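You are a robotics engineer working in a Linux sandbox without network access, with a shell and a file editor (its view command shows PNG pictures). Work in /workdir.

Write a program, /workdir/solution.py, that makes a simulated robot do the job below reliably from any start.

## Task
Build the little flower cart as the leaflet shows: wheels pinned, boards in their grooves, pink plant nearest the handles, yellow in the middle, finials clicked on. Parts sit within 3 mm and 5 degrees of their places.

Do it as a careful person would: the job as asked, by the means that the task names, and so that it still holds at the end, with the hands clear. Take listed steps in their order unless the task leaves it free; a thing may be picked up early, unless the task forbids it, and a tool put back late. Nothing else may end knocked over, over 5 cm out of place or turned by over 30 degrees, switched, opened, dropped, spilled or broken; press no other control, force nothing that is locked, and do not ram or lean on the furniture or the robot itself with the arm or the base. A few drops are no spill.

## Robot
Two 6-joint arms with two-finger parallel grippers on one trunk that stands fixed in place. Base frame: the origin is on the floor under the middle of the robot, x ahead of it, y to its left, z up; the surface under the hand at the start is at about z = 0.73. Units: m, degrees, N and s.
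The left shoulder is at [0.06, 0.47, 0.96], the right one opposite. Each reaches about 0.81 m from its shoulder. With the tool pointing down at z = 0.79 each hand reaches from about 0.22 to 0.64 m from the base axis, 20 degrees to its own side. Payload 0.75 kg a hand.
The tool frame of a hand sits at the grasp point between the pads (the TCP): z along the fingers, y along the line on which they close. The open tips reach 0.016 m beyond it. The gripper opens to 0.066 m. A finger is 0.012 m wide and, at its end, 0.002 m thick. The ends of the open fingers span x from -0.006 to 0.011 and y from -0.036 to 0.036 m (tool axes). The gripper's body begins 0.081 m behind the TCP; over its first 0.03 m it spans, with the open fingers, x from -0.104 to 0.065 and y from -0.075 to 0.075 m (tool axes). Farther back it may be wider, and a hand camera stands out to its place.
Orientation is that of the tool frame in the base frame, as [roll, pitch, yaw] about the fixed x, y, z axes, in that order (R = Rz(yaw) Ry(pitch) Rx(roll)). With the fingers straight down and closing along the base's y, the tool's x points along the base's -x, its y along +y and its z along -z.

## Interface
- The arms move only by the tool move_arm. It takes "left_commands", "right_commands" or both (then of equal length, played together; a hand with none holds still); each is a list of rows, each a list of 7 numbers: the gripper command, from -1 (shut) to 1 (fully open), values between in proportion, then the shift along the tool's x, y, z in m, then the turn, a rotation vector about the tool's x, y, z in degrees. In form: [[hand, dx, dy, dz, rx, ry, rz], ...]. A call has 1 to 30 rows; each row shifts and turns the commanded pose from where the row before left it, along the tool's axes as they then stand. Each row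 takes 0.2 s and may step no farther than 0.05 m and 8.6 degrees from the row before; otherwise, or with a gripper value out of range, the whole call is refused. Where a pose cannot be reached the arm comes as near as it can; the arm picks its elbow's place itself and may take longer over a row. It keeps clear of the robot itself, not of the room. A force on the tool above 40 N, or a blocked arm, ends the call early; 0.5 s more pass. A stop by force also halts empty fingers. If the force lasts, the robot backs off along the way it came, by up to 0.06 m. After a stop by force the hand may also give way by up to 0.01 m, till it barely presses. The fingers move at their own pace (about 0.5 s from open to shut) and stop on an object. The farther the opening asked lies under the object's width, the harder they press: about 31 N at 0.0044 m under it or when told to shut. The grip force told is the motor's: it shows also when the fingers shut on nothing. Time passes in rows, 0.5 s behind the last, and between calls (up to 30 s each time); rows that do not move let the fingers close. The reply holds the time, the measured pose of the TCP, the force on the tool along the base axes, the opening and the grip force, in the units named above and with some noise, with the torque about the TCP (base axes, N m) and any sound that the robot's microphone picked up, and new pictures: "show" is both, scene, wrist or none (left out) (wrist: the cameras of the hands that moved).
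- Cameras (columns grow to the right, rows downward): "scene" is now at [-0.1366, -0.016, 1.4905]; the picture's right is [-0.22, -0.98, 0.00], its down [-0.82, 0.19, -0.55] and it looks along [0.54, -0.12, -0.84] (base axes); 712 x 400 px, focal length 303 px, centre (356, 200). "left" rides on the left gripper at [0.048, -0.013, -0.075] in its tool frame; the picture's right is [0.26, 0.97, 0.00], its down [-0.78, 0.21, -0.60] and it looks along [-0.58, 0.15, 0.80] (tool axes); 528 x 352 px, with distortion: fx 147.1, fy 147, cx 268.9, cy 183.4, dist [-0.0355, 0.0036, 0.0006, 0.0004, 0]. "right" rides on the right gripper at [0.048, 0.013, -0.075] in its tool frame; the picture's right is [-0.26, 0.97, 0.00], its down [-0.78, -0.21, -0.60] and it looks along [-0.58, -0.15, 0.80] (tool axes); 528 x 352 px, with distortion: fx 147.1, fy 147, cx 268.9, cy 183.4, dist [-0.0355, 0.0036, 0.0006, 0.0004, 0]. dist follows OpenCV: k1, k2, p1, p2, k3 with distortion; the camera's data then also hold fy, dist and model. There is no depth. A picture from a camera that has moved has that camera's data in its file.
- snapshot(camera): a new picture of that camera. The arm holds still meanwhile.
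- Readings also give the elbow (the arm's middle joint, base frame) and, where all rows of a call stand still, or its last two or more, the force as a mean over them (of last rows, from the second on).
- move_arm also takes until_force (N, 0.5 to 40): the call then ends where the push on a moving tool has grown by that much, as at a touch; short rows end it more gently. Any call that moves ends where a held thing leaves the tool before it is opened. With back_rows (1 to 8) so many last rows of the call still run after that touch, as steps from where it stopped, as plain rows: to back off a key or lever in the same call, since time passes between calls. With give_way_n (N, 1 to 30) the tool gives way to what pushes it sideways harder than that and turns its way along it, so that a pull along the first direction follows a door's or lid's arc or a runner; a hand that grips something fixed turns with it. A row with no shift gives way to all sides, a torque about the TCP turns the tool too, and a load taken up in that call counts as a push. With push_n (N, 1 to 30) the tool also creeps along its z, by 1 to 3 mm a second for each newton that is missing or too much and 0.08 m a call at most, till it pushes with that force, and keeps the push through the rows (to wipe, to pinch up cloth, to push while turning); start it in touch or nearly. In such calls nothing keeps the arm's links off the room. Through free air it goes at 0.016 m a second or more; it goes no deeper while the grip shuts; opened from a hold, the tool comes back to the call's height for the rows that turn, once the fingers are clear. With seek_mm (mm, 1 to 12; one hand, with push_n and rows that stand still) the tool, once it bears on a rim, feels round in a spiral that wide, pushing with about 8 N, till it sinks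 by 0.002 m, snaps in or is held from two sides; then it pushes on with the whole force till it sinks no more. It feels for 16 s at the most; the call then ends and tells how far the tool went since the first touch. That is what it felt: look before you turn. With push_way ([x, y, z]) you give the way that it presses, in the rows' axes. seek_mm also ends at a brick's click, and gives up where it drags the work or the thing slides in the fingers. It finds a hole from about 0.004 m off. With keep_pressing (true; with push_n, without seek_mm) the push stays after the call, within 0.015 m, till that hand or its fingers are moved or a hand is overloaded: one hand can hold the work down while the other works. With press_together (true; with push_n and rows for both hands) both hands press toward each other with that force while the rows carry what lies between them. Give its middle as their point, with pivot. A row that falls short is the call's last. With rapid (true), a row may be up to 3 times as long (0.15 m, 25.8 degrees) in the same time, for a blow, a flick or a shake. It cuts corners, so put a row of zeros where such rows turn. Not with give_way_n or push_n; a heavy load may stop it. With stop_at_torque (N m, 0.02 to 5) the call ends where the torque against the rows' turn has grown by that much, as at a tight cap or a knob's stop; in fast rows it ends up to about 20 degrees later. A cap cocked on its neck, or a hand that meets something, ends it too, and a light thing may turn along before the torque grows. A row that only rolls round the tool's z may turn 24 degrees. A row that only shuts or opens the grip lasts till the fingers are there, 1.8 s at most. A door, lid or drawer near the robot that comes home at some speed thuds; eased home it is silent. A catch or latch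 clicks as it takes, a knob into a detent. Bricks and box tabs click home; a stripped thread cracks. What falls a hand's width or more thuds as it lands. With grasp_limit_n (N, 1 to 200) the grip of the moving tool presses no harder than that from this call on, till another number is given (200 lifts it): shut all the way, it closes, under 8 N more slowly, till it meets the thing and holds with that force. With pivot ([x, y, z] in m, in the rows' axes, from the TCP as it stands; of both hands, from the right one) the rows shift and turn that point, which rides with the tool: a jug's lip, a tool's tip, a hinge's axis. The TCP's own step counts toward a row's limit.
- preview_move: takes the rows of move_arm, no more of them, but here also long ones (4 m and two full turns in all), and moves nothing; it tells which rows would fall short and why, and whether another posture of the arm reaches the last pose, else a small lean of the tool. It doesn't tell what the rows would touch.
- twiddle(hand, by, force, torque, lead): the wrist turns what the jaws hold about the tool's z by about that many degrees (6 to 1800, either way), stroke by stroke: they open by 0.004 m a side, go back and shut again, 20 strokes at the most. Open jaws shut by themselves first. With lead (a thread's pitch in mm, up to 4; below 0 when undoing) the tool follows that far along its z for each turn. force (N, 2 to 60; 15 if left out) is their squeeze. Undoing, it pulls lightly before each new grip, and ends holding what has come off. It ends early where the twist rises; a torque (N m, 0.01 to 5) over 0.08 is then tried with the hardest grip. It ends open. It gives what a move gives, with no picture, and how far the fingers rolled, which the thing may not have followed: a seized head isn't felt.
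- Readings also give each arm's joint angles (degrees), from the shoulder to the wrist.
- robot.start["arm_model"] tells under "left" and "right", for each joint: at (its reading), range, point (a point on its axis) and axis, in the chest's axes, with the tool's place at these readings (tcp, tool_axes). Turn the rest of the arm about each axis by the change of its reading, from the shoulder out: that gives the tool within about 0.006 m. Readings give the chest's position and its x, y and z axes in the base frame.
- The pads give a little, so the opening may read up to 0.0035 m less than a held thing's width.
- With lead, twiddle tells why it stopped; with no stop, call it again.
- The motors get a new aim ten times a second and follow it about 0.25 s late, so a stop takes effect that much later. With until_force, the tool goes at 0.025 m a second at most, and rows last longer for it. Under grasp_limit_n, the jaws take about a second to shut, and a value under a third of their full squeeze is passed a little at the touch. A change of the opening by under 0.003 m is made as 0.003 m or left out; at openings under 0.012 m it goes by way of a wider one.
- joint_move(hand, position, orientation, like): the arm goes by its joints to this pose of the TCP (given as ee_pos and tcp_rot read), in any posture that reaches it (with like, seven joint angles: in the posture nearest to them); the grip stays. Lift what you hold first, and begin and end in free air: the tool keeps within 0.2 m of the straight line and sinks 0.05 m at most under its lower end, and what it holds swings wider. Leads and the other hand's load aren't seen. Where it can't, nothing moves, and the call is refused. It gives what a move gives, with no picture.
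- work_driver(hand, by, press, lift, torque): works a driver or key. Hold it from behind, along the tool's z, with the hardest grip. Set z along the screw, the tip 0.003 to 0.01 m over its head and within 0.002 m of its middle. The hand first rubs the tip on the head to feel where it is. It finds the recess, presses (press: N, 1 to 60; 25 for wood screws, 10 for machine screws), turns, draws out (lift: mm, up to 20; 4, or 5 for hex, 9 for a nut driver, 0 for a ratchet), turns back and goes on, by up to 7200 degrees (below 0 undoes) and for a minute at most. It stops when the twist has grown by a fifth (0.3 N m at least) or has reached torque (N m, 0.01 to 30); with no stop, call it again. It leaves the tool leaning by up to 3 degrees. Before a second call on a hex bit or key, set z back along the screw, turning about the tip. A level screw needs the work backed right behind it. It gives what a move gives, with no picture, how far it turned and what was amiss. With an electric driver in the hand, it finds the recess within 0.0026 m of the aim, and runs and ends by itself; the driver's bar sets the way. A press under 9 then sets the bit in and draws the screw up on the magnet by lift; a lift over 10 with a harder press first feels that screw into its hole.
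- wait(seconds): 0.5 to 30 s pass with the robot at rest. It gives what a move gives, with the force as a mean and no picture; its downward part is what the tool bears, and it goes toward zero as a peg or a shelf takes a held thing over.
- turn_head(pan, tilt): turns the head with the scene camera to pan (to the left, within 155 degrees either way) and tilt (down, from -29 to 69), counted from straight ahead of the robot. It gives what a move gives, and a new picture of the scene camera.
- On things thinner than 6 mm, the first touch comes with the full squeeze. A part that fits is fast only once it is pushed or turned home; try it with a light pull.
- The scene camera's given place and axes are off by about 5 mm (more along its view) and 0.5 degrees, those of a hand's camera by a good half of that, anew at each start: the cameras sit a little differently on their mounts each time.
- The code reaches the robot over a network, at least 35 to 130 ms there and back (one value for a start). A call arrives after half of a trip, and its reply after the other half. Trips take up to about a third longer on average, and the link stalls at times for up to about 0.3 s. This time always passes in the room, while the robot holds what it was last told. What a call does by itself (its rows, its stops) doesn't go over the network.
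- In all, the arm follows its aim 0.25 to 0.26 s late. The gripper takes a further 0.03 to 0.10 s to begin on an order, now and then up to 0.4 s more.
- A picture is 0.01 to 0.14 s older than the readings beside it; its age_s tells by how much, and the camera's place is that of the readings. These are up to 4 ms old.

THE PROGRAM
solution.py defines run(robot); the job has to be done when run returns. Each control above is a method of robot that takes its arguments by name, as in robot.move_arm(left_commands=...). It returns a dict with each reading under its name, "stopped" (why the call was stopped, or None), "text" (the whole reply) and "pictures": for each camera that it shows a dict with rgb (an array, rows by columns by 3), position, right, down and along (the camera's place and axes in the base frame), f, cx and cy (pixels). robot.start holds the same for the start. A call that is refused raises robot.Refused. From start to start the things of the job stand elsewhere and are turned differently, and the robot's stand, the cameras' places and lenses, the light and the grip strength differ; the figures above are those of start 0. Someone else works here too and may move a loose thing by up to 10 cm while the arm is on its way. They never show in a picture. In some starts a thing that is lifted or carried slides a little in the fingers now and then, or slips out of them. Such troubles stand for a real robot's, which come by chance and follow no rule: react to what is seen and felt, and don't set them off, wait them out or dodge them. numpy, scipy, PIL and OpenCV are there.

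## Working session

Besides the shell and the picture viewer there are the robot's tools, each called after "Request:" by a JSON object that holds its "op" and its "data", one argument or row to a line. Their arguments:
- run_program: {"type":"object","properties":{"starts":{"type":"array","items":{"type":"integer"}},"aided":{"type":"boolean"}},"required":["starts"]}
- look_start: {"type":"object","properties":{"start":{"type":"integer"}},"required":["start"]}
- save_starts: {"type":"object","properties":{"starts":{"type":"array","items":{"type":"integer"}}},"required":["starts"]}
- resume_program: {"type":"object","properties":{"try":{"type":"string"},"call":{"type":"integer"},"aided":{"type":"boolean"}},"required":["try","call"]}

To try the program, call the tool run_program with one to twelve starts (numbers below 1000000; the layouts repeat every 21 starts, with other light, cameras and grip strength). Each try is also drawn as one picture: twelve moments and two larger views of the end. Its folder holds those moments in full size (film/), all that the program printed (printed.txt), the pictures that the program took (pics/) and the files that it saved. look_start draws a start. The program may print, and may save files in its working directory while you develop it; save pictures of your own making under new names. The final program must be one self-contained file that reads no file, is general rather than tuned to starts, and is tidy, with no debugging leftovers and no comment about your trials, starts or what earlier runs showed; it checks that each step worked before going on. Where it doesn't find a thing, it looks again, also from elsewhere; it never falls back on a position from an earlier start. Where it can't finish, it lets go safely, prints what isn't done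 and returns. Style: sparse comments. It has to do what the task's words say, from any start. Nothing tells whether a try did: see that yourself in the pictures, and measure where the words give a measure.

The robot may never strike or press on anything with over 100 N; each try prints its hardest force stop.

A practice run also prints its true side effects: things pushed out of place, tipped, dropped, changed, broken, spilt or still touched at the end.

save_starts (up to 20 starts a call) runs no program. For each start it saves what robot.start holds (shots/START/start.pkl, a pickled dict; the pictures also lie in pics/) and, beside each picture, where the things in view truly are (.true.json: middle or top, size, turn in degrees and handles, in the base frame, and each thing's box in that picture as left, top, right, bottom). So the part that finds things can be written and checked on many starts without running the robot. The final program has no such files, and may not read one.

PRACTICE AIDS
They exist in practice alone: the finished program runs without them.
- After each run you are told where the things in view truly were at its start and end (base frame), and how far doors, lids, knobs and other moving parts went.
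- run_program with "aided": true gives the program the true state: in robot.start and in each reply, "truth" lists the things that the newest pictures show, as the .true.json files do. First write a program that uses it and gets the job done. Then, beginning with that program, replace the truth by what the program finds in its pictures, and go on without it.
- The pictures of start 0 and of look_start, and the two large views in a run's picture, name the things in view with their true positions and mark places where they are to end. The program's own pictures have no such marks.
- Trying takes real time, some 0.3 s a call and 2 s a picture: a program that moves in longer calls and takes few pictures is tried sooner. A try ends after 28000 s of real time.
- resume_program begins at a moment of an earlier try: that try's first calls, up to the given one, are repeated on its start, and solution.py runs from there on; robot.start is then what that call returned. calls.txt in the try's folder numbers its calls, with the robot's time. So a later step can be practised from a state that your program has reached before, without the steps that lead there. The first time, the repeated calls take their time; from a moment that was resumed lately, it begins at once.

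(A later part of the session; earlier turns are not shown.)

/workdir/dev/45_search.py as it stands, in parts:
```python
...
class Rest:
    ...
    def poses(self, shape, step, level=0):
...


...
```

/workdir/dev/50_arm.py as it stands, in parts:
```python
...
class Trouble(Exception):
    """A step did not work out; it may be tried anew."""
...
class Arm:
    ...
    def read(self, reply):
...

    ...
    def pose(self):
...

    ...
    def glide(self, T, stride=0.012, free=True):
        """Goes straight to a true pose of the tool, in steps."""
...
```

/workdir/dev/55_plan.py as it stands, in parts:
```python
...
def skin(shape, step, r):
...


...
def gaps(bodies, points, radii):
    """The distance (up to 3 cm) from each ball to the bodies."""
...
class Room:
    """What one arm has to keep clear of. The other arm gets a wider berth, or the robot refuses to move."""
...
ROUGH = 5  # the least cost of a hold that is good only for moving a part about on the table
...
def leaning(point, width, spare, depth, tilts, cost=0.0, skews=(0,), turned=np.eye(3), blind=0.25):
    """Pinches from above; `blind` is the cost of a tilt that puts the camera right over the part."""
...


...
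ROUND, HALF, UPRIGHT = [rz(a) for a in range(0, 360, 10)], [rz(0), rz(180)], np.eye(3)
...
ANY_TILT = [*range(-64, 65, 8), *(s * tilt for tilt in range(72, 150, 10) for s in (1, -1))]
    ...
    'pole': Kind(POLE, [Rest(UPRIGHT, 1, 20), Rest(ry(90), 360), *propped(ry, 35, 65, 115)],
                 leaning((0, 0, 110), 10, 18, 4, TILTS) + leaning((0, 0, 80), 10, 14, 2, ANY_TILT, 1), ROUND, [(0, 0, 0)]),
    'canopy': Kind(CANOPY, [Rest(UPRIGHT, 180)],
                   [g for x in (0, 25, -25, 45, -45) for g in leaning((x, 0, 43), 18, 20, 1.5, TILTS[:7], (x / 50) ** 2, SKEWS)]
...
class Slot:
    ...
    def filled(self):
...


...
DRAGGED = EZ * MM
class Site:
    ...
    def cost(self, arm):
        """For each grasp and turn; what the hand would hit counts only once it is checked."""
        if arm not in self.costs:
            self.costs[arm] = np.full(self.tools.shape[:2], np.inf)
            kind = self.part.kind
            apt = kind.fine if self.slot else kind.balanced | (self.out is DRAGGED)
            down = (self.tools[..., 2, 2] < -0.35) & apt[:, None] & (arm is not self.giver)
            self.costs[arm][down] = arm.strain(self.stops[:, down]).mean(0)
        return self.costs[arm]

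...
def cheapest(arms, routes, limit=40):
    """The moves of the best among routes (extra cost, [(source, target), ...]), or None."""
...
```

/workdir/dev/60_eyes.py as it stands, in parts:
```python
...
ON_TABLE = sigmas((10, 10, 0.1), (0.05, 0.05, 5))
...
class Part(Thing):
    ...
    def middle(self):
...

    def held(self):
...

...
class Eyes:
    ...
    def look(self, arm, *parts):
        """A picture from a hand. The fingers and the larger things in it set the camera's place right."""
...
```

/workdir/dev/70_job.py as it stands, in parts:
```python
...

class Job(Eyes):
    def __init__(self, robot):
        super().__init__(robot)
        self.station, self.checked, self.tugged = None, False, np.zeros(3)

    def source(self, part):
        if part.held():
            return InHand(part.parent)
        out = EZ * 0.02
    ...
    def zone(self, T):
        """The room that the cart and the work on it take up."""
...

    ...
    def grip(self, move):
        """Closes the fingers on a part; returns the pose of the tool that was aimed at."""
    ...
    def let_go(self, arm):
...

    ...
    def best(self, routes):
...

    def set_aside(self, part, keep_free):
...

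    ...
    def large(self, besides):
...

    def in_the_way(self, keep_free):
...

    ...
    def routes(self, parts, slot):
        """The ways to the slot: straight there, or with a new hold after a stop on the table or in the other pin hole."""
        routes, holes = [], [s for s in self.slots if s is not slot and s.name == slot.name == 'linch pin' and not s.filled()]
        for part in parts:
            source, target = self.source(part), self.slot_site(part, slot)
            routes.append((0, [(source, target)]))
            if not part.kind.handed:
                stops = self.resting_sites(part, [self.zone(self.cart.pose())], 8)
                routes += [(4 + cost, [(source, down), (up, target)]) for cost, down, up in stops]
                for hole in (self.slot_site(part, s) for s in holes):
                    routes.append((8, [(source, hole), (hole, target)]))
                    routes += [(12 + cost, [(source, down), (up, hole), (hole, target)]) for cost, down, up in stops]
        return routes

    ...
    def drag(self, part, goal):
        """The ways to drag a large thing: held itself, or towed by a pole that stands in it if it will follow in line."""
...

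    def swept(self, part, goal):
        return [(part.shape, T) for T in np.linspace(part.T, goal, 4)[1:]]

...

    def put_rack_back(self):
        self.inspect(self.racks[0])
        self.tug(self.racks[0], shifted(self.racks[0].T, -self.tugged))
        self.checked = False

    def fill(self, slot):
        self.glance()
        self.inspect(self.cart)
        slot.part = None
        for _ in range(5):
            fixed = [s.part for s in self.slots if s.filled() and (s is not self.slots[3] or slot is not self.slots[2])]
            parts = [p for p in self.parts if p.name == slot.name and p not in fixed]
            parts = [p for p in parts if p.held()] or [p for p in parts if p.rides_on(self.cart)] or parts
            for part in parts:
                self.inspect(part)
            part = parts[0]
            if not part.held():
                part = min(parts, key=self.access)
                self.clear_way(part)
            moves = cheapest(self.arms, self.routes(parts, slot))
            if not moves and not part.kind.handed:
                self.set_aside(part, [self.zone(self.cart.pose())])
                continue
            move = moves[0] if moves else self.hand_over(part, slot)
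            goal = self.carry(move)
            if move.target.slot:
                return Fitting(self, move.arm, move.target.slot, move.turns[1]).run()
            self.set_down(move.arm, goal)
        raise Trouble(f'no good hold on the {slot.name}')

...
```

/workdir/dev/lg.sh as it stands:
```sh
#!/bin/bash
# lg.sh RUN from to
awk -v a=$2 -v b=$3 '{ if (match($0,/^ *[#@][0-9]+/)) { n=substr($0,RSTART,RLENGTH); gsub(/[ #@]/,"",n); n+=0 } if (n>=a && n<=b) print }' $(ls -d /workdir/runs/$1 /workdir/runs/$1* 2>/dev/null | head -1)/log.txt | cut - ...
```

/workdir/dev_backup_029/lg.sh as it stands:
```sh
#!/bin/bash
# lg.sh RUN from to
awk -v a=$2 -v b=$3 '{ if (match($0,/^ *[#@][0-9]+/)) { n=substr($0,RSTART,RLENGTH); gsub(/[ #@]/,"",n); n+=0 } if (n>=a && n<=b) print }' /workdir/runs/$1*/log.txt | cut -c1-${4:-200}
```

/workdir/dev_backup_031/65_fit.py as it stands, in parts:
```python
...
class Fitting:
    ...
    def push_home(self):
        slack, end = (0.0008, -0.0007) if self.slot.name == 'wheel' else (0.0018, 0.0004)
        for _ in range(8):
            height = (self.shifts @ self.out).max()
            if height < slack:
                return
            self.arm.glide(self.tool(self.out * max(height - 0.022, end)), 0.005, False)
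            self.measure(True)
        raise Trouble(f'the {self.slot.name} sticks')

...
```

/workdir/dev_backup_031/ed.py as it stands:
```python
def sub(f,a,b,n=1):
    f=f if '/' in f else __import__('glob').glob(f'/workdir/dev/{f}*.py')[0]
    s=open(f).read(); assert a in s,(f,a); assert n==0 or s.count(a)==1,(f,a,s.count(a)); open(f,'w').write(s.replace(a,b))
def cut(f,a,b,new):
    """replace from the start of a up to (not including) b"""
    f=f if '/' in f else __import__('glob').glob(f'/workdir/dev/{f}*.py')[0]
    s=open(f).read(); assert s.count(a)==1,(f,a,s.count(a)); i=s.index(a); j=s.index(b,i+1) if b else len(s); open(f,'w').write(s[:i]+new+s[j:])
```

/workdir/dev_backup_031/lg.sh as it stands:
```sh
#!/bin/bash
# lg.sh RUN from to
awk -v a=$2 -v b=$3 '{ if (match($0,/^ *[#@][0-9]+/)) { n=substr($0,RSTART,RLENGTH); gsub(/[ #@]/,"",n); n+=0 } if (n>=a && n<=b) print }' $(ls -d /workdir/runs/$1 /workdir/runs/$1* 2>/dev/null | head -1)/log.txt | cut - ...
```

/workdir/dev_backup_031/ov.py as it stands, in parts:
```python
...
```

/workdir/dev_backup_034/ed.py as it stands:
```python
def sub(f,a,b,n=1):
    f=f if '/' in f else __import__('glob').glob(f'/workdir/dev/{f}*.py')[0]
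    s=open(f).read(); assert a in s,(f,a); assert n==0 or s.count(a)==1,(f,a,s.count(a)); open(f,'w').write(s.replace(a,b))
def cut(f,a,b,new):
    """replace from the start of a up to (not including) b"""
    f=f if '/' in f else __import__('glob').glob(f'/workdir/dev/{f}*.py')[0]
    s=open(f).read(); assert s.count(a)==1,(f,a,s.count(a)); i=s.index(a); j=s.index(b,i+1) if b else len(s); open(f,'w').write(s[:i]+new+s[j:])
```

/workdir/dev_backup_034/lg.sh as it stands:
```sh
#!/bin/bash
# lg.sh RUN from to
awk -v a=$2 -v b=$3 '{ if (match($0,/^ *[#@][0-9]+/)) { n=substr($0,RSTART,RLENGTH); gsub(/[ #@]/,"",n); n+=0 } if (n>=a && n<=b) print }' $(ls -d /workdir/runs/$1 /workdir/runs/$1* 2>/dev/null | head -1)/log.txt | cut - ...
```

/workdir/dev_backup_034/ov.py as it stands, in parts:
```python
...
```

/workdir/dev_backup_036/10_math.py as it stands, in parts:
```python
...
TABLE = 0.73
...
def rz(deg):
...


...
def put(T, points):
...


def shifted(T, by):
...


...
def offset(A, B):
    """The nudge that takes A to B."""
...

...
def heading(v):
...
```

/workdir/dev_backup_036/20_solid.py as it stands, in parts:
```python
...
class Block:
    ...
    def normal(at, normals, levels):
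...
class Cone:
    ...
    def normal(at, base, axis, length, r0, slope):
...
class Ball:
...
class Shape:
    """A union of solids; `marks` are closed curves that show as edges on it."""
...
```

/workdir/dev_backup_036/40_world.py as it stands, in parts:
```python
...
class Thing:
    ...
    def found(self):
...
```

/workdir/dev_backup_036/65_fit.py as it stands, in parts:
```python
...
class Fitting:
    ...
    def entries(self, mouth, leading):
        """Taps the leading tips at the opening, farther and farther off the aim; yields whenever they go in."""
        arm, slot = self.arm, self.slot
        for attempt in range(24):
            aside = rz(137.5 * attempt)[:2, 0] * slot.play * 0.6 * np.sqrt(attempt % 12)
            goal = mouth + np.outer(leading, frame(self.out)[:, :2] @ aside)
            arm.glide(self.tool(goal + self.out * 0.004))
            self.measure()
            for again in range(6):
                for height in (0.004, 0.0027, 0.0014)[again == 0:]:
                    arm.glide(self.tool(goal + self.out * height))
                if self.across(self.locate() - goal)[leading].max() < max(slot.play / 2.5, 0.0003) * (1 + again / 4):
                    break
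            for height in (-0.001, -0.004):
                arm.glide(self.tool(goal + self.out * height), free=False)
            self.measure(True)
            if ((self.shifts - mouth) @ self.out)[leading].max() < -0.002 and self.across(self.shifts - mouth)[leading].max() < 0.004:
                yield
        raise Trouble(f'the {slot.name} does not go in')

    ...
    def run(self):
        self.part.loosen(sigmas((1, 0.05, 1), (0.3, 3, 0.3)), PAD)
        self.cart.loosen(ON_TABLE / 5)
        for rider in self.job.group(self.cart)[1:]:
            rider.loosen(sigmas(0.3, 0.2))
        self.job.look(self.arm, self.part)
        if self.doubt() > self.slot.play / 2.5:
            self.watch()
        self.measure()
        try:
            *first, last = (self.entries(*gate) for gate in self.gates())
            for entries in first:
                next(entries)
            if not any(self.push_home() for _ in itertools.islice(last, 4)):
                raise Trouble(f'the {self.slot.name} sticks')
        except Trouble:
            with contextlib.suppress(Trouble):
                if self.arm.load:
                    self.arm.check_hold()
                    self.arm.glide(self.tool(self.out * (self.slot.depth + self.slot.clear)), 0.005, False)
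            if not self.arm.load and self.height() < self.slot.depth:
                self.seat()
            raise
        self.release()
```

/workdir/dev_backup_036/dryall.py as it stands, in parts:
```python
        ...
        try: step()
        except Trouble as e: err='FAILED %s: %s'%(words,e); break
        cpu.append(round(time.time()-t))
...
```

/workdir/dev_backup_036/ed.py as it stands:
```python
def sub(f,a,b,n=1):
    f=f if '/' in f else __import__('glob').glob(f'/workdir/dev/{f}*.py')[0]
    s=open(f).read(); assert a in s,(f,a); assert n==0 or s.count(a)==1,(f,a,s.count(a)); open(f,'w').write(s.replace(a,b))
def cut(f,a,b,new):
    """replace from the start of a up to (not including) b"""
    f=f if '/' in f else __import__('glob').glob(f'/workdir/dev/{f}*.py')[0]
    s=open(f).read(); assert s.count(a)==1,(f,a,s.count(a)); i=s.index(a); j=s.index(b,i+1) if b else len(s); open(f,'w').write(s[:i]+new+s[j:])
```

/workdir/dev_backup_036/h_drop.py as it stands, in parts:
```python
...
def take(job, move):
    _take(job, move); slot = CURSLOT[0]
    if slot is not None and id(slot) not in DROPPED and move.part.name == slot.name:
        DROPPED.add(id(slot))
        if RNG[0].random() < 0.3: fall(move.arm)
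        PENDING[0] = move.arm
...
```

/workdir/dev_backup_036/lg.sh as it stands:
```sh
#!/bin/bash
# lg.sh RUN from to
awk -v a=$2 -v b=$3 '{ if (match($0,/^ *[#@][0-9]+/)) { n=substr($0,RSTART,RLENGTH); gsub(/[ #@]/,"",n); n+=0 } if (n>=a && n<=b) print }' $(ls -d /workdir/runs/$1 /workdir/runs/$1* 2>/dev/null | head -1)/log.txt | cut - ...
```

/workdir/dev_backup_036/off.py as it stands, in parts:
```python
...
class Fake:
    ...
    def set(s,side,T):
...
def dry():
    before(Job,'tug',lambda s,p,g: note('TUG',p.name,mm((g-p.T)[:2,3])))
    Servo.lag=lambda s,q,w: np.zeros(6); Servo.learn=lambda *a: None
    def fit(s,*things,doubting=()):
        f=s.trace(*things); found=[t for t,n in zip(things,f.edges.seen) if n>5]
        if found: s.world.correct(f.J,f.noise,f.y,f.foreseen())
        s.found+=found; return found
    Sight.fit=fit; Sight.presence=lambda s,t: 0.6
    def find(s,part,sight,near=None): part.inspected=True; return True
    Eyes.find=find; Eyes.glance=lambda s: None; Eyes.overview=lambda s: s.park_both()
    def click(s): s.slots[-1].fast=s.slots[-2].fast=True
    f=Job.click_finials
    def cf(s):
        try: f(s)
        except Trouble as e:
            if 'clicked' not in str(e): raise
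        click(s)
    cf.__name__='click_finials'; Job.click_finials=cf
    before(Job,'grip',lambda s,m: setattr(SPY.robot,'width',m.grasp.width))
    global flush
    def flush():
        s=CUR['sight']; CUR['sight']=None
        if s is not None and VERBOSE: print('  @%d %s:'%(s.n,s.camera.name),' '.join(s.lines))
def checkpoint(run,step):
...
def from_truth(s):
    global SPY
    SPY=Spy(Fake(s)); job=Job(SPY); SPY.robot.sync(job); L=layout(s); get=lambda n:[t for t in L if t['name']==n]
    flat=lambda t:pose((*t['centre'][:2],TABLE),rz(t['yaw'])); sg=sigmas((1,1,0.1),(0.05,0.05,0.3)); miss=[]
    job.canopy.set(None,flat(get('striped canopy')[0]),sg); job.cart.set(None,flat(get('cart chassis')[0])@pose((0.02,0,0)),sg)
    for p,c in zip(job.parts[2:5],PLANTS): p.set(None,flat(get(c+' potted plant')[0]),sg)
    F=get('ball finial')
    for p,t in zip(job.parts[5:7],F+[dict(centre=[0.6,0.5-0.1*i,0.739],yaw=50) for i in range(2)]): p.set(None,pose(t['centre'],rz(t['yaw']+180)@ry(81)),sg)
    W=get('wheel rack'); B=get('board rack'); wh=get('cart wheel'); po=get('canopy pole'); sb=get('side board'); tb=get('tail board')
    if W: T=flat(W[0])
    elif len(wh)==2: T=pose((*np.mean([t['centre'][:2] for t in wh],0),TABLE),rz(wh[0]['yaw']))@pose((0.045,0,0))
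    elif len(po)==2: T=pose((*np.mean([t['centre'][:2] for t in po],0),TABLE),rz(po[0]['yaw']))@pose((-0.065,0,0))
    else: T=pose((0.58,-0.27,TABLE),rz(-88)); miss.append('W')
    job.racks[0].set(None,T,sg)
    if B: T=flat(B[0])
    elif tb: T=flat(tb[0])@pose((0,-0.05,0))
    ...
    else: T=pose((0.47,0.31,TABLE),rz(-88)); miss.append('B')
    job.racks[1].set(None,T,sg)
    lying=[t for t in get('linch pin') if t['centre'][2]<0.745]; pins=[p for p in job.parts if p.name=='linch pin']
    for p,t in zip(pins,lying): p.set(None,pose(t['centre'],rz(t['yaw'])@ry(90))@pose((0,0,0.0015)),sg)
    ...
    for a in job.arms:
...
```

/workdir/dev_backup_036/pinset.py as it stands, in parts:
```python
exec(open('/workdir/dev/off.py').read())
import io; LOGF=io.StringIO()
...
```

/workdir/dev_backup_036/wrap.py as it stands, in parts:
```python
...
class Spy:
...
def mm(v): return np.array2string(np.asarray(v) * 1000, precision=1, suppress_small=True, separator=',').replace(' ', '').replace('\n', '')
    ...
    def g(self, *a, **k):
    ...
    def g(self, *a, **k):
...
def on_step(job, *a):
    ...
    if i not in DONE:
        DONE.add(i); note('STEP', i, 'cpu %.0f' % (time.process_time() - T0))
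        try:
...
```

```bash
cd /workdir && python - <<'E'
import sys; sys.path.insert(0,'dev')
from ed import *
sub('70', "if not part.kind.handed:", "if part.name not in HANDED and part is not self.canopy:")
sub('70', "if not moves and not part.kind.handed:", "if not moves and part.name not in HANDED:")
sub('70', "class Job(Eyes):", "HANDED = ('wheel', 'side board', 'tail board', 'pole')  # these are passed from hand to hand if they lie the wrong way\n\n\nclass Job(Eyes):")
sub('65', "        raise Trouble(f'the {slot.name} does not go in')", "        self.part.dropped = True\n        raise Trouble(f'the {slot.name} does not go in')")
sub('65', "                raise Trouble(f'the {self.slot.name} sticks')", "                self.part.dropped = True\n                raise Trouble(f'the {self.slot.name} sticks')")
E
cat > dev/dryho.py <<'E'
"""dry test of recovery with a part lying on the table: dryho.py RUN seed names n"""
exec(open('/workdir/dev/off.py').read())
import io,warnings; warnings.simplefilter('ignore')
dry(); run=sys.argv[1]; rng=np.random.default_rng(int(sys.argv[2]))
cases={'wheel':(2,0),'wheel2':(3,0),'tail board':(6,0),'side board':(7,0),'side board2':(8,0),'pink plant':(9,1),'purple plant':(11,1),'pole':(12,1),'pole2':(13,1),'linch pin':(4,0),'finial':(15,0)}
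for name in sys.argv[3].split(',') if len(sys.argv)>3 else cases:
    step,rest=cases[name]
    for k in range(int(sys.argv[4]) if len(sys.argv)>4 else 3):
        job=checkpoint(run,step); LOGF=io.StringIO(); nm=name.rstrip('2')
        slot=job.slots[step-2]; fixed=[s.part for s in job.slots if s.filled()]
        ps=[p for p in job.parts if p.name==nm and p not in fixed]; p=ps[0]; home=p.middle()[:2]
        for q in ps[1:]: job.parts.remove(q); q.parent=q.T=None
        for _ in range(500):
            xy=home+rng.random()**1.5*(job.cart.middle()[:2]-home)+rng.normal(size=2)*0.05; T=pose(np.r_[xy,0],rz(rng.uniform(0,360)))@p.kind.rests[rest].poses(p.shape,400)[0]
            T=shifted(T,np.r_[xy-put(T,p.shape.centre)[:2],0])
            if gaps(Room(job.arms[0],[p],(),True).bodies,put(T,skin(p.shape,0.008,0)[:,:3]),0).min()>0.002: break
        p.set(None,T,ON_TABLE/10)
        for q in job.parts+job.racks: q.inspected=True
        t=time.time(); err='ok'
        try: job.fill(slot)
        except Trouble as e: err='FAILED %s'%e+(' (held)' if p.held() else '')
        takes=[re.sub(r'.*TAKE (.*) (left|right) cost (\S+) g(\d+) skew (\S+) .* tilt (\d+) (\d+)',r'\1:\2 \3 g\4 t\6/\7',l) for l in LOGF.getvalue().split('\n') if 'TAKE' in l]
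        print(name,mm(xy),'%.0f'%heading(T[:3,2] if nm=='pole' else T[:3,0]),err,'cpu %.0f'%(time.time()-t),'; '.join(takes),flush=True)
E
head -12 dev/lib.py; export OMP_NUM_THREADS=1; (timeout 550 python dev/dryho.py 035_start30 1 "wheel,wheel2,tail board,side board2" 4 > /tmp/a.txt 2>&1 &  timeout 550 python dev/dryho.py 035_start33 2 "pole,pole2,purple plant" 5 > /tmp/b.txt 2>&1; wait); cat /tmp/a.txt /tmp/b.txt
```

```text
import sys, json, glob, pickle, time
from PIL import Image
SRC=sorted(glob.glob('/workdir/dev/[0-9][0-9]_*.py'))
for f in SRC: exec(compile(open(f).read(),f,'exec'))
def load(path):
    d=json.load(open(path[:-4]+'.json')); d['rgb']=np.array(Image.open(path).convert('RGB')); v=View(d); v.path=path; return v
def render(view,cam,bodies):
    W,H=view.size; u,v=np.meshgrid(np.arange(W),np.arange(H)); rays=view.rays(np.stack([u,v],-1).reshape(-1,2))@cam[:3,:3].T
    out=[]
    for k in range(0,len(rays),20000):
        t,c,n,w=cast(bodies,cam[:3,3],rays[k:k+20000]); out.append(COLOURS[c]*(0.68+0.32*n[:,2:]+0.08*n[:,:1]))
    return np.concatenate(out).reshape(H,W,3).astype(np.uint8)
wheel [520.5,-104.6] -18 ok cpu 4 wheel:right 9.2 g7 t15/15; wheel:left 1.3 g0 t46/20
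wheel [485.7,-110.4] -166 ok cpu 4 wheel:right 9.0 g5 t0/0; wheel:left 1.6 g0 t55/20
wheel [407.7,7.1] -7 FAILED no hand can get at the wheel cpu 4 
wheel [267.2,-0.7] 100 ok cpu 6 wheel:right 14.4 g5 t0/0; wheel:left 1.6 g0 t55/20
wheel2 [608.7,-82.6] -136 ok cpu 7 wheel:right 10.0 g9 t30/30; wheel:left 2.1 g4 t45/0
wheel2 [535.5,-18.1] 14 ok cpu 6 wheel:right 9.9 g9 t30/30; wheel:left 2.1 g4 t45/0
wheel2 [430.6,-108.9] -129 ok cpu 7 wheel:right 9.3 g5 t0/0; wheel:left 1.3 g0 t55/0
wheel2 [523.2,-120.1] 53 ok cpu 6 wheel:right 9.2 g7 t15/15; wheel:left 1.0 g0 t46/0
tail board [450.9,115.8] 69 ok cpu 4 tail board:left 4.2 g21 t0/0; tail board:right 2.3 g18 t40/30
tail board [386.2,150.9] -52 FAILED no hand can get at the tail board cpu 1 
tail board [393.,19.8] 99 FAILED no hand can get at the tail board cpu 1 
tail board [302.5,51.7] -122 FAILED no hand can get at the tail board cpu 1 
side board2 [433.8,102.3] -125 ok cpu 5 side board:left 4.4 g21 t0/0; side board:right 1.0 g14 t40/0
side board2 [448.,125.2] 135 ok cpu 4 side board:left 4.0 g21 t0/0; side board:right 1.0 g14 t40/0
side board2 [428.3,197.3] 102 FAILED no hand can get at the side board cpu 5 
side board2 [341.8,69.3] 83 FAILED no hand can get at the side board cpu 1 
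pole [495.,-123.6] 20 ok cpu 6 pole:right 1.8 g31 t2/2; pole:left 1.8 g2 t42/15
pole [462.5,-136.6] 54 ok cpu 6 pole:right 1.8 g31 t2/2; pole:left 1.8 g2 t42/15
pole [427.6,-128.5] -132 ok cpu 7 pole:right 5.2 g30 t10/10; pole:left 1.1 g1 t42/15
pole [523.6,-74.] -110 ok cpu 4 pole:right 4.9 g25 t26/64
pole [468.1,-91.9] 78 ok cpu 6 pole:right 1.9 g31 t2/2; pole:left 1.8 g2 t42/15
pole2 [435.9,-8.8] -9 FAILED no hand can get at the pole cpu 3 
pole2 [453.3,-123.4] 71 ok cpu 14 pole:right 1.7 g31 t2/2; pole:left 2.0 g4 t57/30
pole2 [336.5,-111.7] 176 FAILED no hand can get at the pole cpu 8 
pole2 [437.9,-25.8] -90 FAILED no hand can get at the pole cpu 63 
pole2 [466.8,-118.1] -13 ok cpu 14 pole:right 1.8 g31 t2/2; pole:left 2.0 g4 t57/30
purple plant [509.9,-132.1] 15 ok cpu 5 purple plant:right 0.8 g14 t28/22; purple plant:right 3.0 g6 t49/42
purple plant [410.6,-184.7] 40 ok cpu 3 purple plant:right 3.7 g10 t22/68; purple plant:right 0.5 g2 t15/15
purple plant [436.9,-210.5] -172 ok cpu 2 purple plant:right 3.6 g6 t49/42
purple plant [408.3,-205.8] 159 ok cpu 2 purple plant:right 3.5 g6 t51/42
purple plant [338.4,-151.7] -33 ok cpu 4 purple plant:right 2.5 g8 t40/55; purple plant:right 0.3 g2 t15/15
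```

```bash
cd /workdir && python - <<'E'
import sys; sys.path.insert(0,'dev')
from ed import *
cut('70', "    def swept(self, part, goal):", "    def put_rack_back(self):", '''    def crowding(self, part, goal, sparing):
        """The room that a large thing sweeps on its way to a goal, and the small things in it."""
        swept = [(part.shape, T) for T in np.linspace(part.T, goal, 4)[1:]]
        return swept, [other for other in self.in_the_way(swept) if other is not sparing]

    def tug(self, part, goal, sparing=None):
        """Drags a large thing over the table."""
        swept, others = self.crowding(part, goal, sparing)
        for other in others:
            self.set_aside(other, swept + [self.zone(self.cart.pose())])
        by, move = offset(part.pose(), goal)[:3], self.best(self.drag(part, goal))
        self.grip(move)
        before = part.T
        move.arm.glide(shifted(move.arm.pose(), by + DRAGGED), 0.008, False)
        part.set(None, shifted(before, by), ON_TABLE / 2)
        self.let_go(move.arm)
        self.look(move.arm, part)
        if part in self.racks:
            self.tugged = self.tugged + offset(before, part.T)[:3]

    def tugs(self, part, sparing):
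        """The places that a large thing can be dragged to, with their costs."""
        around = self.large(part) + [self.zone(self.cart.pose())] * (part is not self.cart)
        around += [(sparing.shape, sparing.pose())] * (sparing.parent is None)
        outline = skin(part.shape, 0.01, 0)[:, :3]
        least = min(gaps(around, put(part.T, outline), 0).min(), 0.004)
        for R in ROUND[::3]:
            for length in (0.025, 0.05, 0.075, 0.1):
                goal = shifted(part.T, R[:, 0] * length)
                if gaps(around, put(goal, outline), 0).min() < least:
                    break
                yield 0.5 + 4 * (part is self.cart) + length / 0.04 + 1.5 * len(self.crowding(part, goal, sparing)[1]), goal

    def access(self, part, other=None, T=None):
        """How hard a part is to get at, or would be with another thing at T."""
        other = other or self.head
        kept, other.T = other.T, T
        source = self.source(part)
        moves = cheapest(self.arms, [(0, [(source, source)])], 10 + 2 * part.kind.costs.max())
        other.T = kept
        return moves[0].cost if moves else 99

    def clear_way(self, part):
        """Helps the hands get at a part: sets aside a small thing, or drags a large one. Returns whether it did."""
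        options, rack = [(self.access(part) - 4.5, None)], self.racks[0]
        if options[0][0] < 1:
            return False
        keep_free = [self.zone(self.cart.pose()), (Shape([Ball(UNKNOWN, (0, 0, 0), 120)]), pose(part.middle()))]
        on_top = part.parent is None and put(part.T, part.shape.hull)[:, 2].min() > TABLE + 0.012
        for other in self.parts + [rack]:
            if other is part or not other.found() or np.linalg.norm(other.middle() - part.middle()) > other.shape.radius + 0.12:
                continue
            if other.shape.radius < 0.06 and other.parent in (None, rack):
                options.append((self.access(part, other), functools.partial(self.set_aside, other, keep_free)))
            elif other in (rack, self.canopy, self.cart) and other.parent is None and not on_top:
                for cost, goal in sorted(self.tugs(other, part), key=lambda tug: tug[0]):
                    bound = min(option[0] for option in options)
                    if cost < bound and (cost := cost + self.access(part, other, goal)) < bound and cheapest(self.arms, self.drag(other, goal)):
                        options.append((cost, functools.partial(self.tug, other, goal, part)))
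        action = min(options, key=lambda option: option[0])[1]
        if action:
            action()
            part.inspected &= not part.dropped
        return bool(action)

''')
sub('70', """                part = min(parts, key=self.access)
                self.clear_way(part)
""", """                part = min(parts, key=self.access)
                if self.clear_way(part):
                    continue
""")
sub('70', "for _ in range(5):\n            fixed", "for _ in range(8):\n            fixed")
sub('55', "& apt[:, None] & (arm is not self.giver)", "& apt[:, None] & (arm is not self.giver and arm.load in (None, self.part))")
sub('55', """+ leaning((0, 0, 80), 10, 14, 2, ANY_TILT, 1), ROUND""", """+ leaning((0, 0, 80), 10, 14, 2, ANY_TILT, 1)
                 + [g for z in (15, 45, 120) for g in leaning((0, 0, z), 10, 10, 2, (90, 65, 115, -90, -65, -115), ROUGH)], ROUND""")
E
grep -n "def cut" -A3 dev/ed.py; sed -i "s/before(Job,'tug',lambda s,p,g: /before(Job,'tug',lambda s,p,g,*a: /" dev/off.py
sed -i "s/if 'TAKE' in l\]/if 'TAKE' in l or 'TUG' in l]/" dev/dryho.py
export OMP_NUM_THREADS=1; (timeout 570 python dev/dryho.py 035_start30 1 "wheel,tail board,side board2" 4 > /tmp/a.txt 2>&1 &  timeout 570 python dev/dryho.py 035_start33 2 "pole,pole2" 5 > /tmp/b.txt 2>&1; wait); cat /tmp/a.txt /tmp/b.txt
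```

```text
4:def cut(f,a,b,new):
5-    """replace from the start of a up to (not including) b"""
6-    f=f if '/' in f else __import__('glob').glob(f'/workdir/dev/{f}*.py')[0]
7-    s=open(f).read(); assert s.count(a)==1,(f,a,s.count(a)); i=s.index(a); j=s.index(b,i+1) if b else len(s); open(f,'w').write(s[:i]+new+s[j:])
wheel [520.5,-104.6] -18 ok cpu 2 wheel:right 9.2 g7 t15/15; wheel:left 1.3 g0 t46/20
wheel [485.7,-110.4] -166 ok cpu 2 wheel:right 9.0 g5 t0/0; wheel:left 1.6 g0 t55/20
wheel [407.7,7.1] -7 ok cpu 34 #0 0s TUG chassis [-25.,0.]; chassis:left 0.2 g0 t0/0; wheel:left 9.5 g5 t0/0; wheel:right 1.3 g0 t55/0
wheel [267.2,-0.7] 100 ok cpu 31 wheel:right 14.4 g5 t0/0; wheel:left 1.6 g0 t55/20
tail board [520.7,149.8] 14 ok cpu 4 tail board:left 3.3 g36 t0/0; tail board:right 2.8 g18 t55/30
tail board [400.3,217.8] -129 ok cpu 4 tail board:left 3.5 g21 t0/0; tail board:right 2.3 g18 t40/30
tail board [450.9,115.8] 69 ok cpu 4 tail board:left 4.2 g21 t0/0; tail board:right 2.3 g18 t40/30
tail board [386.2,150.9] -52 ok cpu 8 #0 0s TUG chassis [-12.5,-21.7]; chassis:left 0.2 g0 t0/0; tail board:left 3.2 g36 t0/0; tail board:right 2.2 g16 t56/15
side board2 [433.8,102.3] -125 ok cpu 5 side board:left 4.4 g21 t0/0; side board:right 1.0 g14 t40/0
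side board2 [448.,125.2] 135 ok cpu 4 side board:left 4.0 g21 t0/0; side board:right 1.0 g14 t40/0
side board2 [428.3,197.3] 102 ok cpu 19 #0 0s TUG chassis [-21.7,12.5]; chassis:left 0.2 g0 t0/0; side board:left 3.6 g21 t0/0; side board:right 1.0 g0 t40/0
side board2 [341.8,69.3] 83 FAILED no hand can get at the side board cpu 2 
pole [495.,-123.6] 20 ok cpu 6 pole:right 1.8 g31 t2/2; pole:left 1.8 g2 t42/15
pole [462.5,-136.6] 54 ok cpu 6 pole:right 1.8 g31 t2/2; pole:left 1.8 g2 t42/15
pole [427.6,-128.5] -132 ok cpu 8 pole:right 5.2 g30 t10/10; pole:left 1.1 g1 t42/15
pole [523.6,-74.] -110 ok cpu 4 pole:right 4.9 g25 t26/64
pole [468.1,-91.9] 78 ok cpu 6 pole:right 1.9 g31 t2/2; pole:left 1.8 g2 t42/15
pole2 [435.9,-8.8] -9 ok cpu 113 #0 0s TUG chassis [-12.5,21.7]; pole:left 0.0 g0 t0/0; pole:right 10.2 g54 t10/10; pole:left 5.0 g25 t69/64
pole2 [453.3,-123.4] 71 ok cpu 13 pole:right 1.7 g31 t2/2; pole:left 2.0 g4 t57/30
pole2 [336.5,-111.7] 176 ok cpu 96 #0 0s TUG chassis [-12.5,21.7]; pole:left 0.0 g0 t0/0; pole:right 9.0 g44 t25/25; pole:left 1.9 g4 t54/30
pole2 [437.9,-25.8] -90 ok cpu 275 #0 0s TUG chassis [-12.5,21.7]; pole:left 0.0 g0 t0/0; pole:right 9.2 g55 t25/25; pole:left 4.0 g25 t45/64
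pole2 [466.8,-118.1] -13 ok cpu 13 pole:right 1.8 g31 t2/2; pole:left 2.0 g4 t57/30
```

```bash
cd /workdir && cat dev/build.py; python dev/build.py resume=036_start8:3 last=3
```

```text
"""build.py [final] [last=N] [resume=RUN:STEP] [verbose=1] [hook=file] [states=1]"""
import sys,glob,pickle,base64,zlib
o=dict(a.split('=') if '=' in a else (a,1) for a in sys.argv[1:])
src=''.join(open(f).read() for f in sorted(glob.glob('/workdir/dev/[0-9][0-9]_*.py')))
if 'final' not in o:
    src+=open('/workdir/dev/wrap.py').read()+'\nLAST=%s; VERBOSE=%s; SAVE_STATES=%s; RESUME=HOOK=None\n'%(o.get('last',99),o.get('verbose',0),o.get('states',0))
    if 'resume' in o:
        r,s=o['resume'].split(':'); f=glob.glob(f'/workdir/runs/{r}*/ck{int(s):02d}.pkl')[0]; b=open(f,'rb').read()
        print(f,'call',pickle.loads(b)[0]); src+='import base64,zlib\nRESUME=pickle.loads(zlib.decompress(base64.b64decode(%r)))\n'%base64.b64encode(zlib.compress(b))
    if 'hook' in o: src+=open(o['hook']).read()
compile(src,'solution.py','exec'); open('/workdir/solution.py','w').write(src)
/workdir/runs/036_start8/ck03.pkl call 259
```

Request:
{"op": "resume_program", "data": {
  "try": "036_start8",
  "call": 259,
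  "aided": true
}}

```text
start 8: the program ran to its end; ended at 514 s after 112 calls; force stops 0; side effects: none; picture: runs/037_start8/film.png
truly, at the start (base frame, m): cart chassis middle [0.453, 0.061, 0.777], turned 34.0 degrees; side board middle [0.51, 0.381, 0.755], turned -94.0 degrees; side board middle [0.56, 0.378, 0.755], turned -94.0 degrees; tail board middle [0.61, 0.375, 0.755], turned -94.0 degrees; cart wheel middle [0.585, -0.164, 0.782], turned -85.0 degrees; canopy pole middle [0.595, -0.273, 0.813], turned -85.0 degrees; cart wheel middle [0.645, -0.158, 0.782], turned -85.0 degrees; canopy pole middle [0.655, -0.268, 0.813], turned -85.0 degrees; striped canopy middle [0.712, 0.172, 0.754], turned -90.0 degrees; pink potted plant middle [0.51, -0.242, 0.766], turned 177.0 degrees; yellow potted plant middle [0.516, -0.36, 0.766], turned -127.0 degrees; purple potted plant middle [0.404, -0.315, 0.766], turned -61.0 degrees; ball finial middle [0.367, 0.395, 0.739], turned 101.0 degrees; ball finial middle [0.403, 0.351, 0.739], turned 92.0 degrees; drip pan middle [0.5, -0.795, 0.736], turned -90.0 degrees; candelabra foot middle [0.555, -0.665, 0.789], turned -90.0 degrees
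truly, at the end (base frame, m): cart chassis middle [0.352, 0.024, 0.777], turned -90.0 degrees; side board middle [0.51, 0.381, 0.755], turned -94.0 degrees; side board middle [0.56, 0.378, 0.755], turned -94.0 degrees; tail board middle [0.61, 0.375, 0.755], turned -94.0 degrees; cart wheel middle [0.29, -0.038, 0.768], turned -90.0 degrees; canopy pole middle [0.599, -0.269, 0.813], turned -89.0 degrees; cart wheel middle [0.413, -0.037, 0.769], turned -90.0 degrees; canopy pole middle [0.659, -0.269, 0.813], turned -89.0 degrees; striped canopy middle [0.712, 0.172, 0.754], turned -90.0 degrees; pink potted plant middle [0.51, -0.242, 0.766], turned 177.0 degrees; yellow potted plant middle [0.516, -0.36, 0.766], turned -127.0 degrees; purple potted plant middle [0.404, -0.315, 0.766], turned -61.0 degrees; flower dish middle [0.525, -0.5, 0.738], turned -90.0 degrees; wheel rack middle [0.628, -0.204, 0.743], turned -89.0 degrees; candelabra foot middle [0.555, -0.665, 0.789], turned -90.0 degrees; column sleeve middle [0.595, -0.385, 0.757], turned -90.0 degrees
ended at step 4
```

```bash
cd /workdir; dev/lg.sh 037_start8 0 99999 1000 | sed -E 's/!?(boardR|canopy|pink|yellow|purple|pole|tail|side|chassi|wheelR) [0-9.]+\/[0-9]+~[0-9.]+ //g; s/\((board|canopy|chassi|pink|yellow|purple|finial|linch) [-0-9.]+\) //g' | cut -c1-200 | head -40; ls runs/037_start8 | head -30 | tr '\n' ' '
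```

```text
#259 0s STEP 3 cpu 0
  @260 scene: (wheel 0.60) (wheel 0.66)
#260 0s TAKE wheel right cost 9.1 g5 skew 0 [527.6 -145.5 740.8 | 0.0 -0.2 5.8] tilt 0 0
  @265 right: f0.98 wheel 0.57/199~0.3 !wheel 0.04/60~0.6 ; (wheel 0.64)
#276 398s gap 21.7
  @271 right: f0.92 wheel 0.58/192~0.2 !wheel 0.00/36~0.2 ; (wheel 0.65)
  @286 right: wheel 0.87/20~0.8 ; wheel 0.76/196~0.3 ;
#286 410s TAKE wheel left cost 1.3 g0 skew 0 [383.9 7.0 1000.4 | 1.0 -33.9 59.6] tilt 55 0
  @292 left: f0.95 wheel 0.65/27~0.7 ; wheel 0.84/48~0.6 ; (wheel 0.67)
#302 430s gap 7.3
  @298 left: f0.97 wheel 0.83/22~0.4 ; wheel 0.89/57~0.3 ; (wheel 0.67)
#322 468s watch 2 202
  @318 left: wheel 0.84/42~0.8 ; {no 0.60>0.56} wheel 0.60/62~0.9 ;
  @324 left: wheel 0.86/42~0.3 ; {no 0.54>0.54} wheel 0.54/61~0.1 ;
  @326 right: wheel 0.51/10~0.9 ; {no 0.37>0.43} !wheel 0.37/93~0.1 ;
#326 471s measure [[-0.2,-9.9,-1.5],[-0.2,-9.9,-2.]] doubt 1.16
  @330 left: wheel 0.90/43~0.4 ; {no 0.53>0.55} wheel 0.53/61~0.0 ;
  @332 right: wheel 0.68/10~0.2 ; {no 0.44>0.48} wheel 0.44/87~0.4 ;
#332 475s measure [[-0.6,-4.6,-0.9],[-0.7,-4.6,-0.9]] doubt 0.75
  @339 left: wheel 0.90/62~0.4 ; {no 0.59>0.58} wheel 0.59/61~0.1 ;
  @341 right: wheel 0.70/10~0.2 ; {no 0.40>0.45} wheel 0.40/77~0.2 ;
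#341 482s touch [[-0.1,4.9,0.1],[-0.1,4.9,0.2]] 
  @348 left: wheel 0.86/64~0.4 ; {no 0.44>0.50} wheel 0.44/60~0.0 ;
  @350 right: wheel 0.62/11~0.2 ; {no 0.64>0.65} wheel 0.64/51~0.0 ;
#350 489s touch [[-0.2,25.8,0.5],[-0.2,25.8,0.6]] 
  @356 left: wheel 0.87/65~0.2 ; {no 0.40>0.39} wheel 0.40/56~0.2 ;
  @358 right: wheel 0.62/11~0.2 ; wheel 0.85/46~0.1 ;
#358 494s touch [[0.,41.1,0.1],[0.1,41.1,0.1]] 
  @366 left: f0.94 wheel 0.65/51~0.3 wheel 0.89/71~0.1 ; (wheel 0.43)
  @368 right: f0.89 wheel 0.88/48~0.3 wheel 0.65/11~0.1 ; (wheel 0.44)
#371 514s RELEASED wheel [[0.,0.3,0.1],[0.1,0.3,0.1]] [40.1 -61.9 38.9 | -0.6 -89.8 -89.8]
#371 514s STEP 4 cpu 5
calls.txt ck03.pkl ck04.pkl film film.png log.txt o0260.jpg o0265.jpg o0271.jpg o0286.jpg o0292.jpg o0298.jpg o0318.jpg o0324.jpg o0326.jpg o0330.jpg o0332.jpg o0339.jpg o0341.jpg o0348.jpg o0350.jpg o0356.jpg o0358.jpg o0366.jpg o0368.jpg pics printed.txt solution.py truth.pkl 
```

```bash
cd /workdir && python dev/ov.py 037_start8 265 292 scale=0.9; dev/lg.sh 037_start8 265 265 1000
```

```text
  @265 right: f0.98 wheelR 0.93/161~0.3 canopy 0.66/16~0.8 chassi 0.96/27~0.7 pink 0.82/91~0.2 wheel 0.57/199~0.3 pole 0.84/40~0.3 !wheel 0.04/60~0.6 ; (wheel 0.64)
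```

View /workdir/pics/a.png

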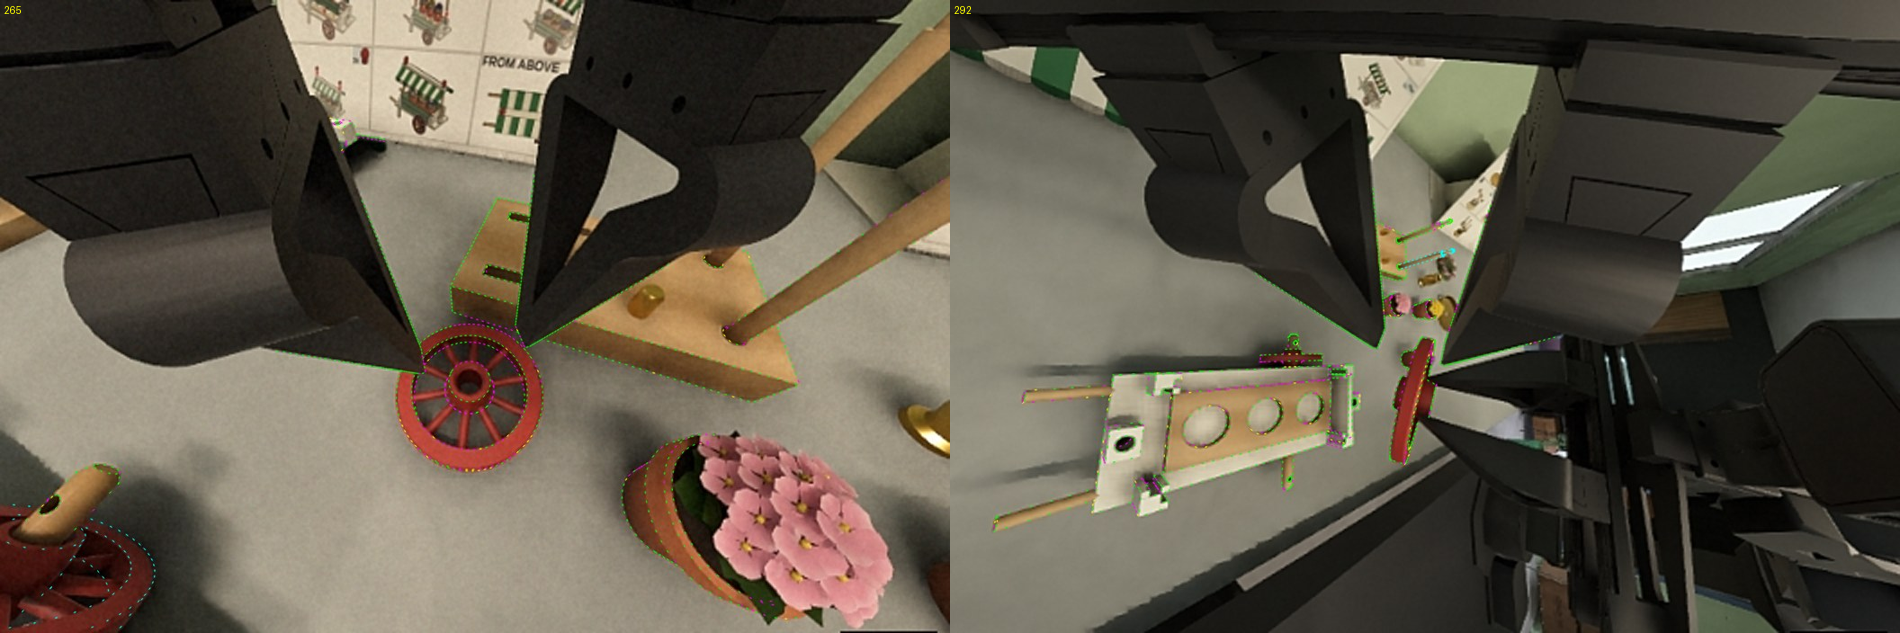

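```bash
cd /workdir && sed -i 's/^ONLY = .*/ONLY = [0, 1, 2, 4, 5, 6, 7, 8, 10, 11, 12, 13]/; s/if slot is not None and id(slot) not in DROPPED and/if slot is not None and job.slots.index(slot) not in (6, 11) and id(slot) not in DROPPED and/' dev/h_drop.py && python dev/build.py hook=dev/h_drop.py && python -c "import solution"
```

```text
(no output)
```

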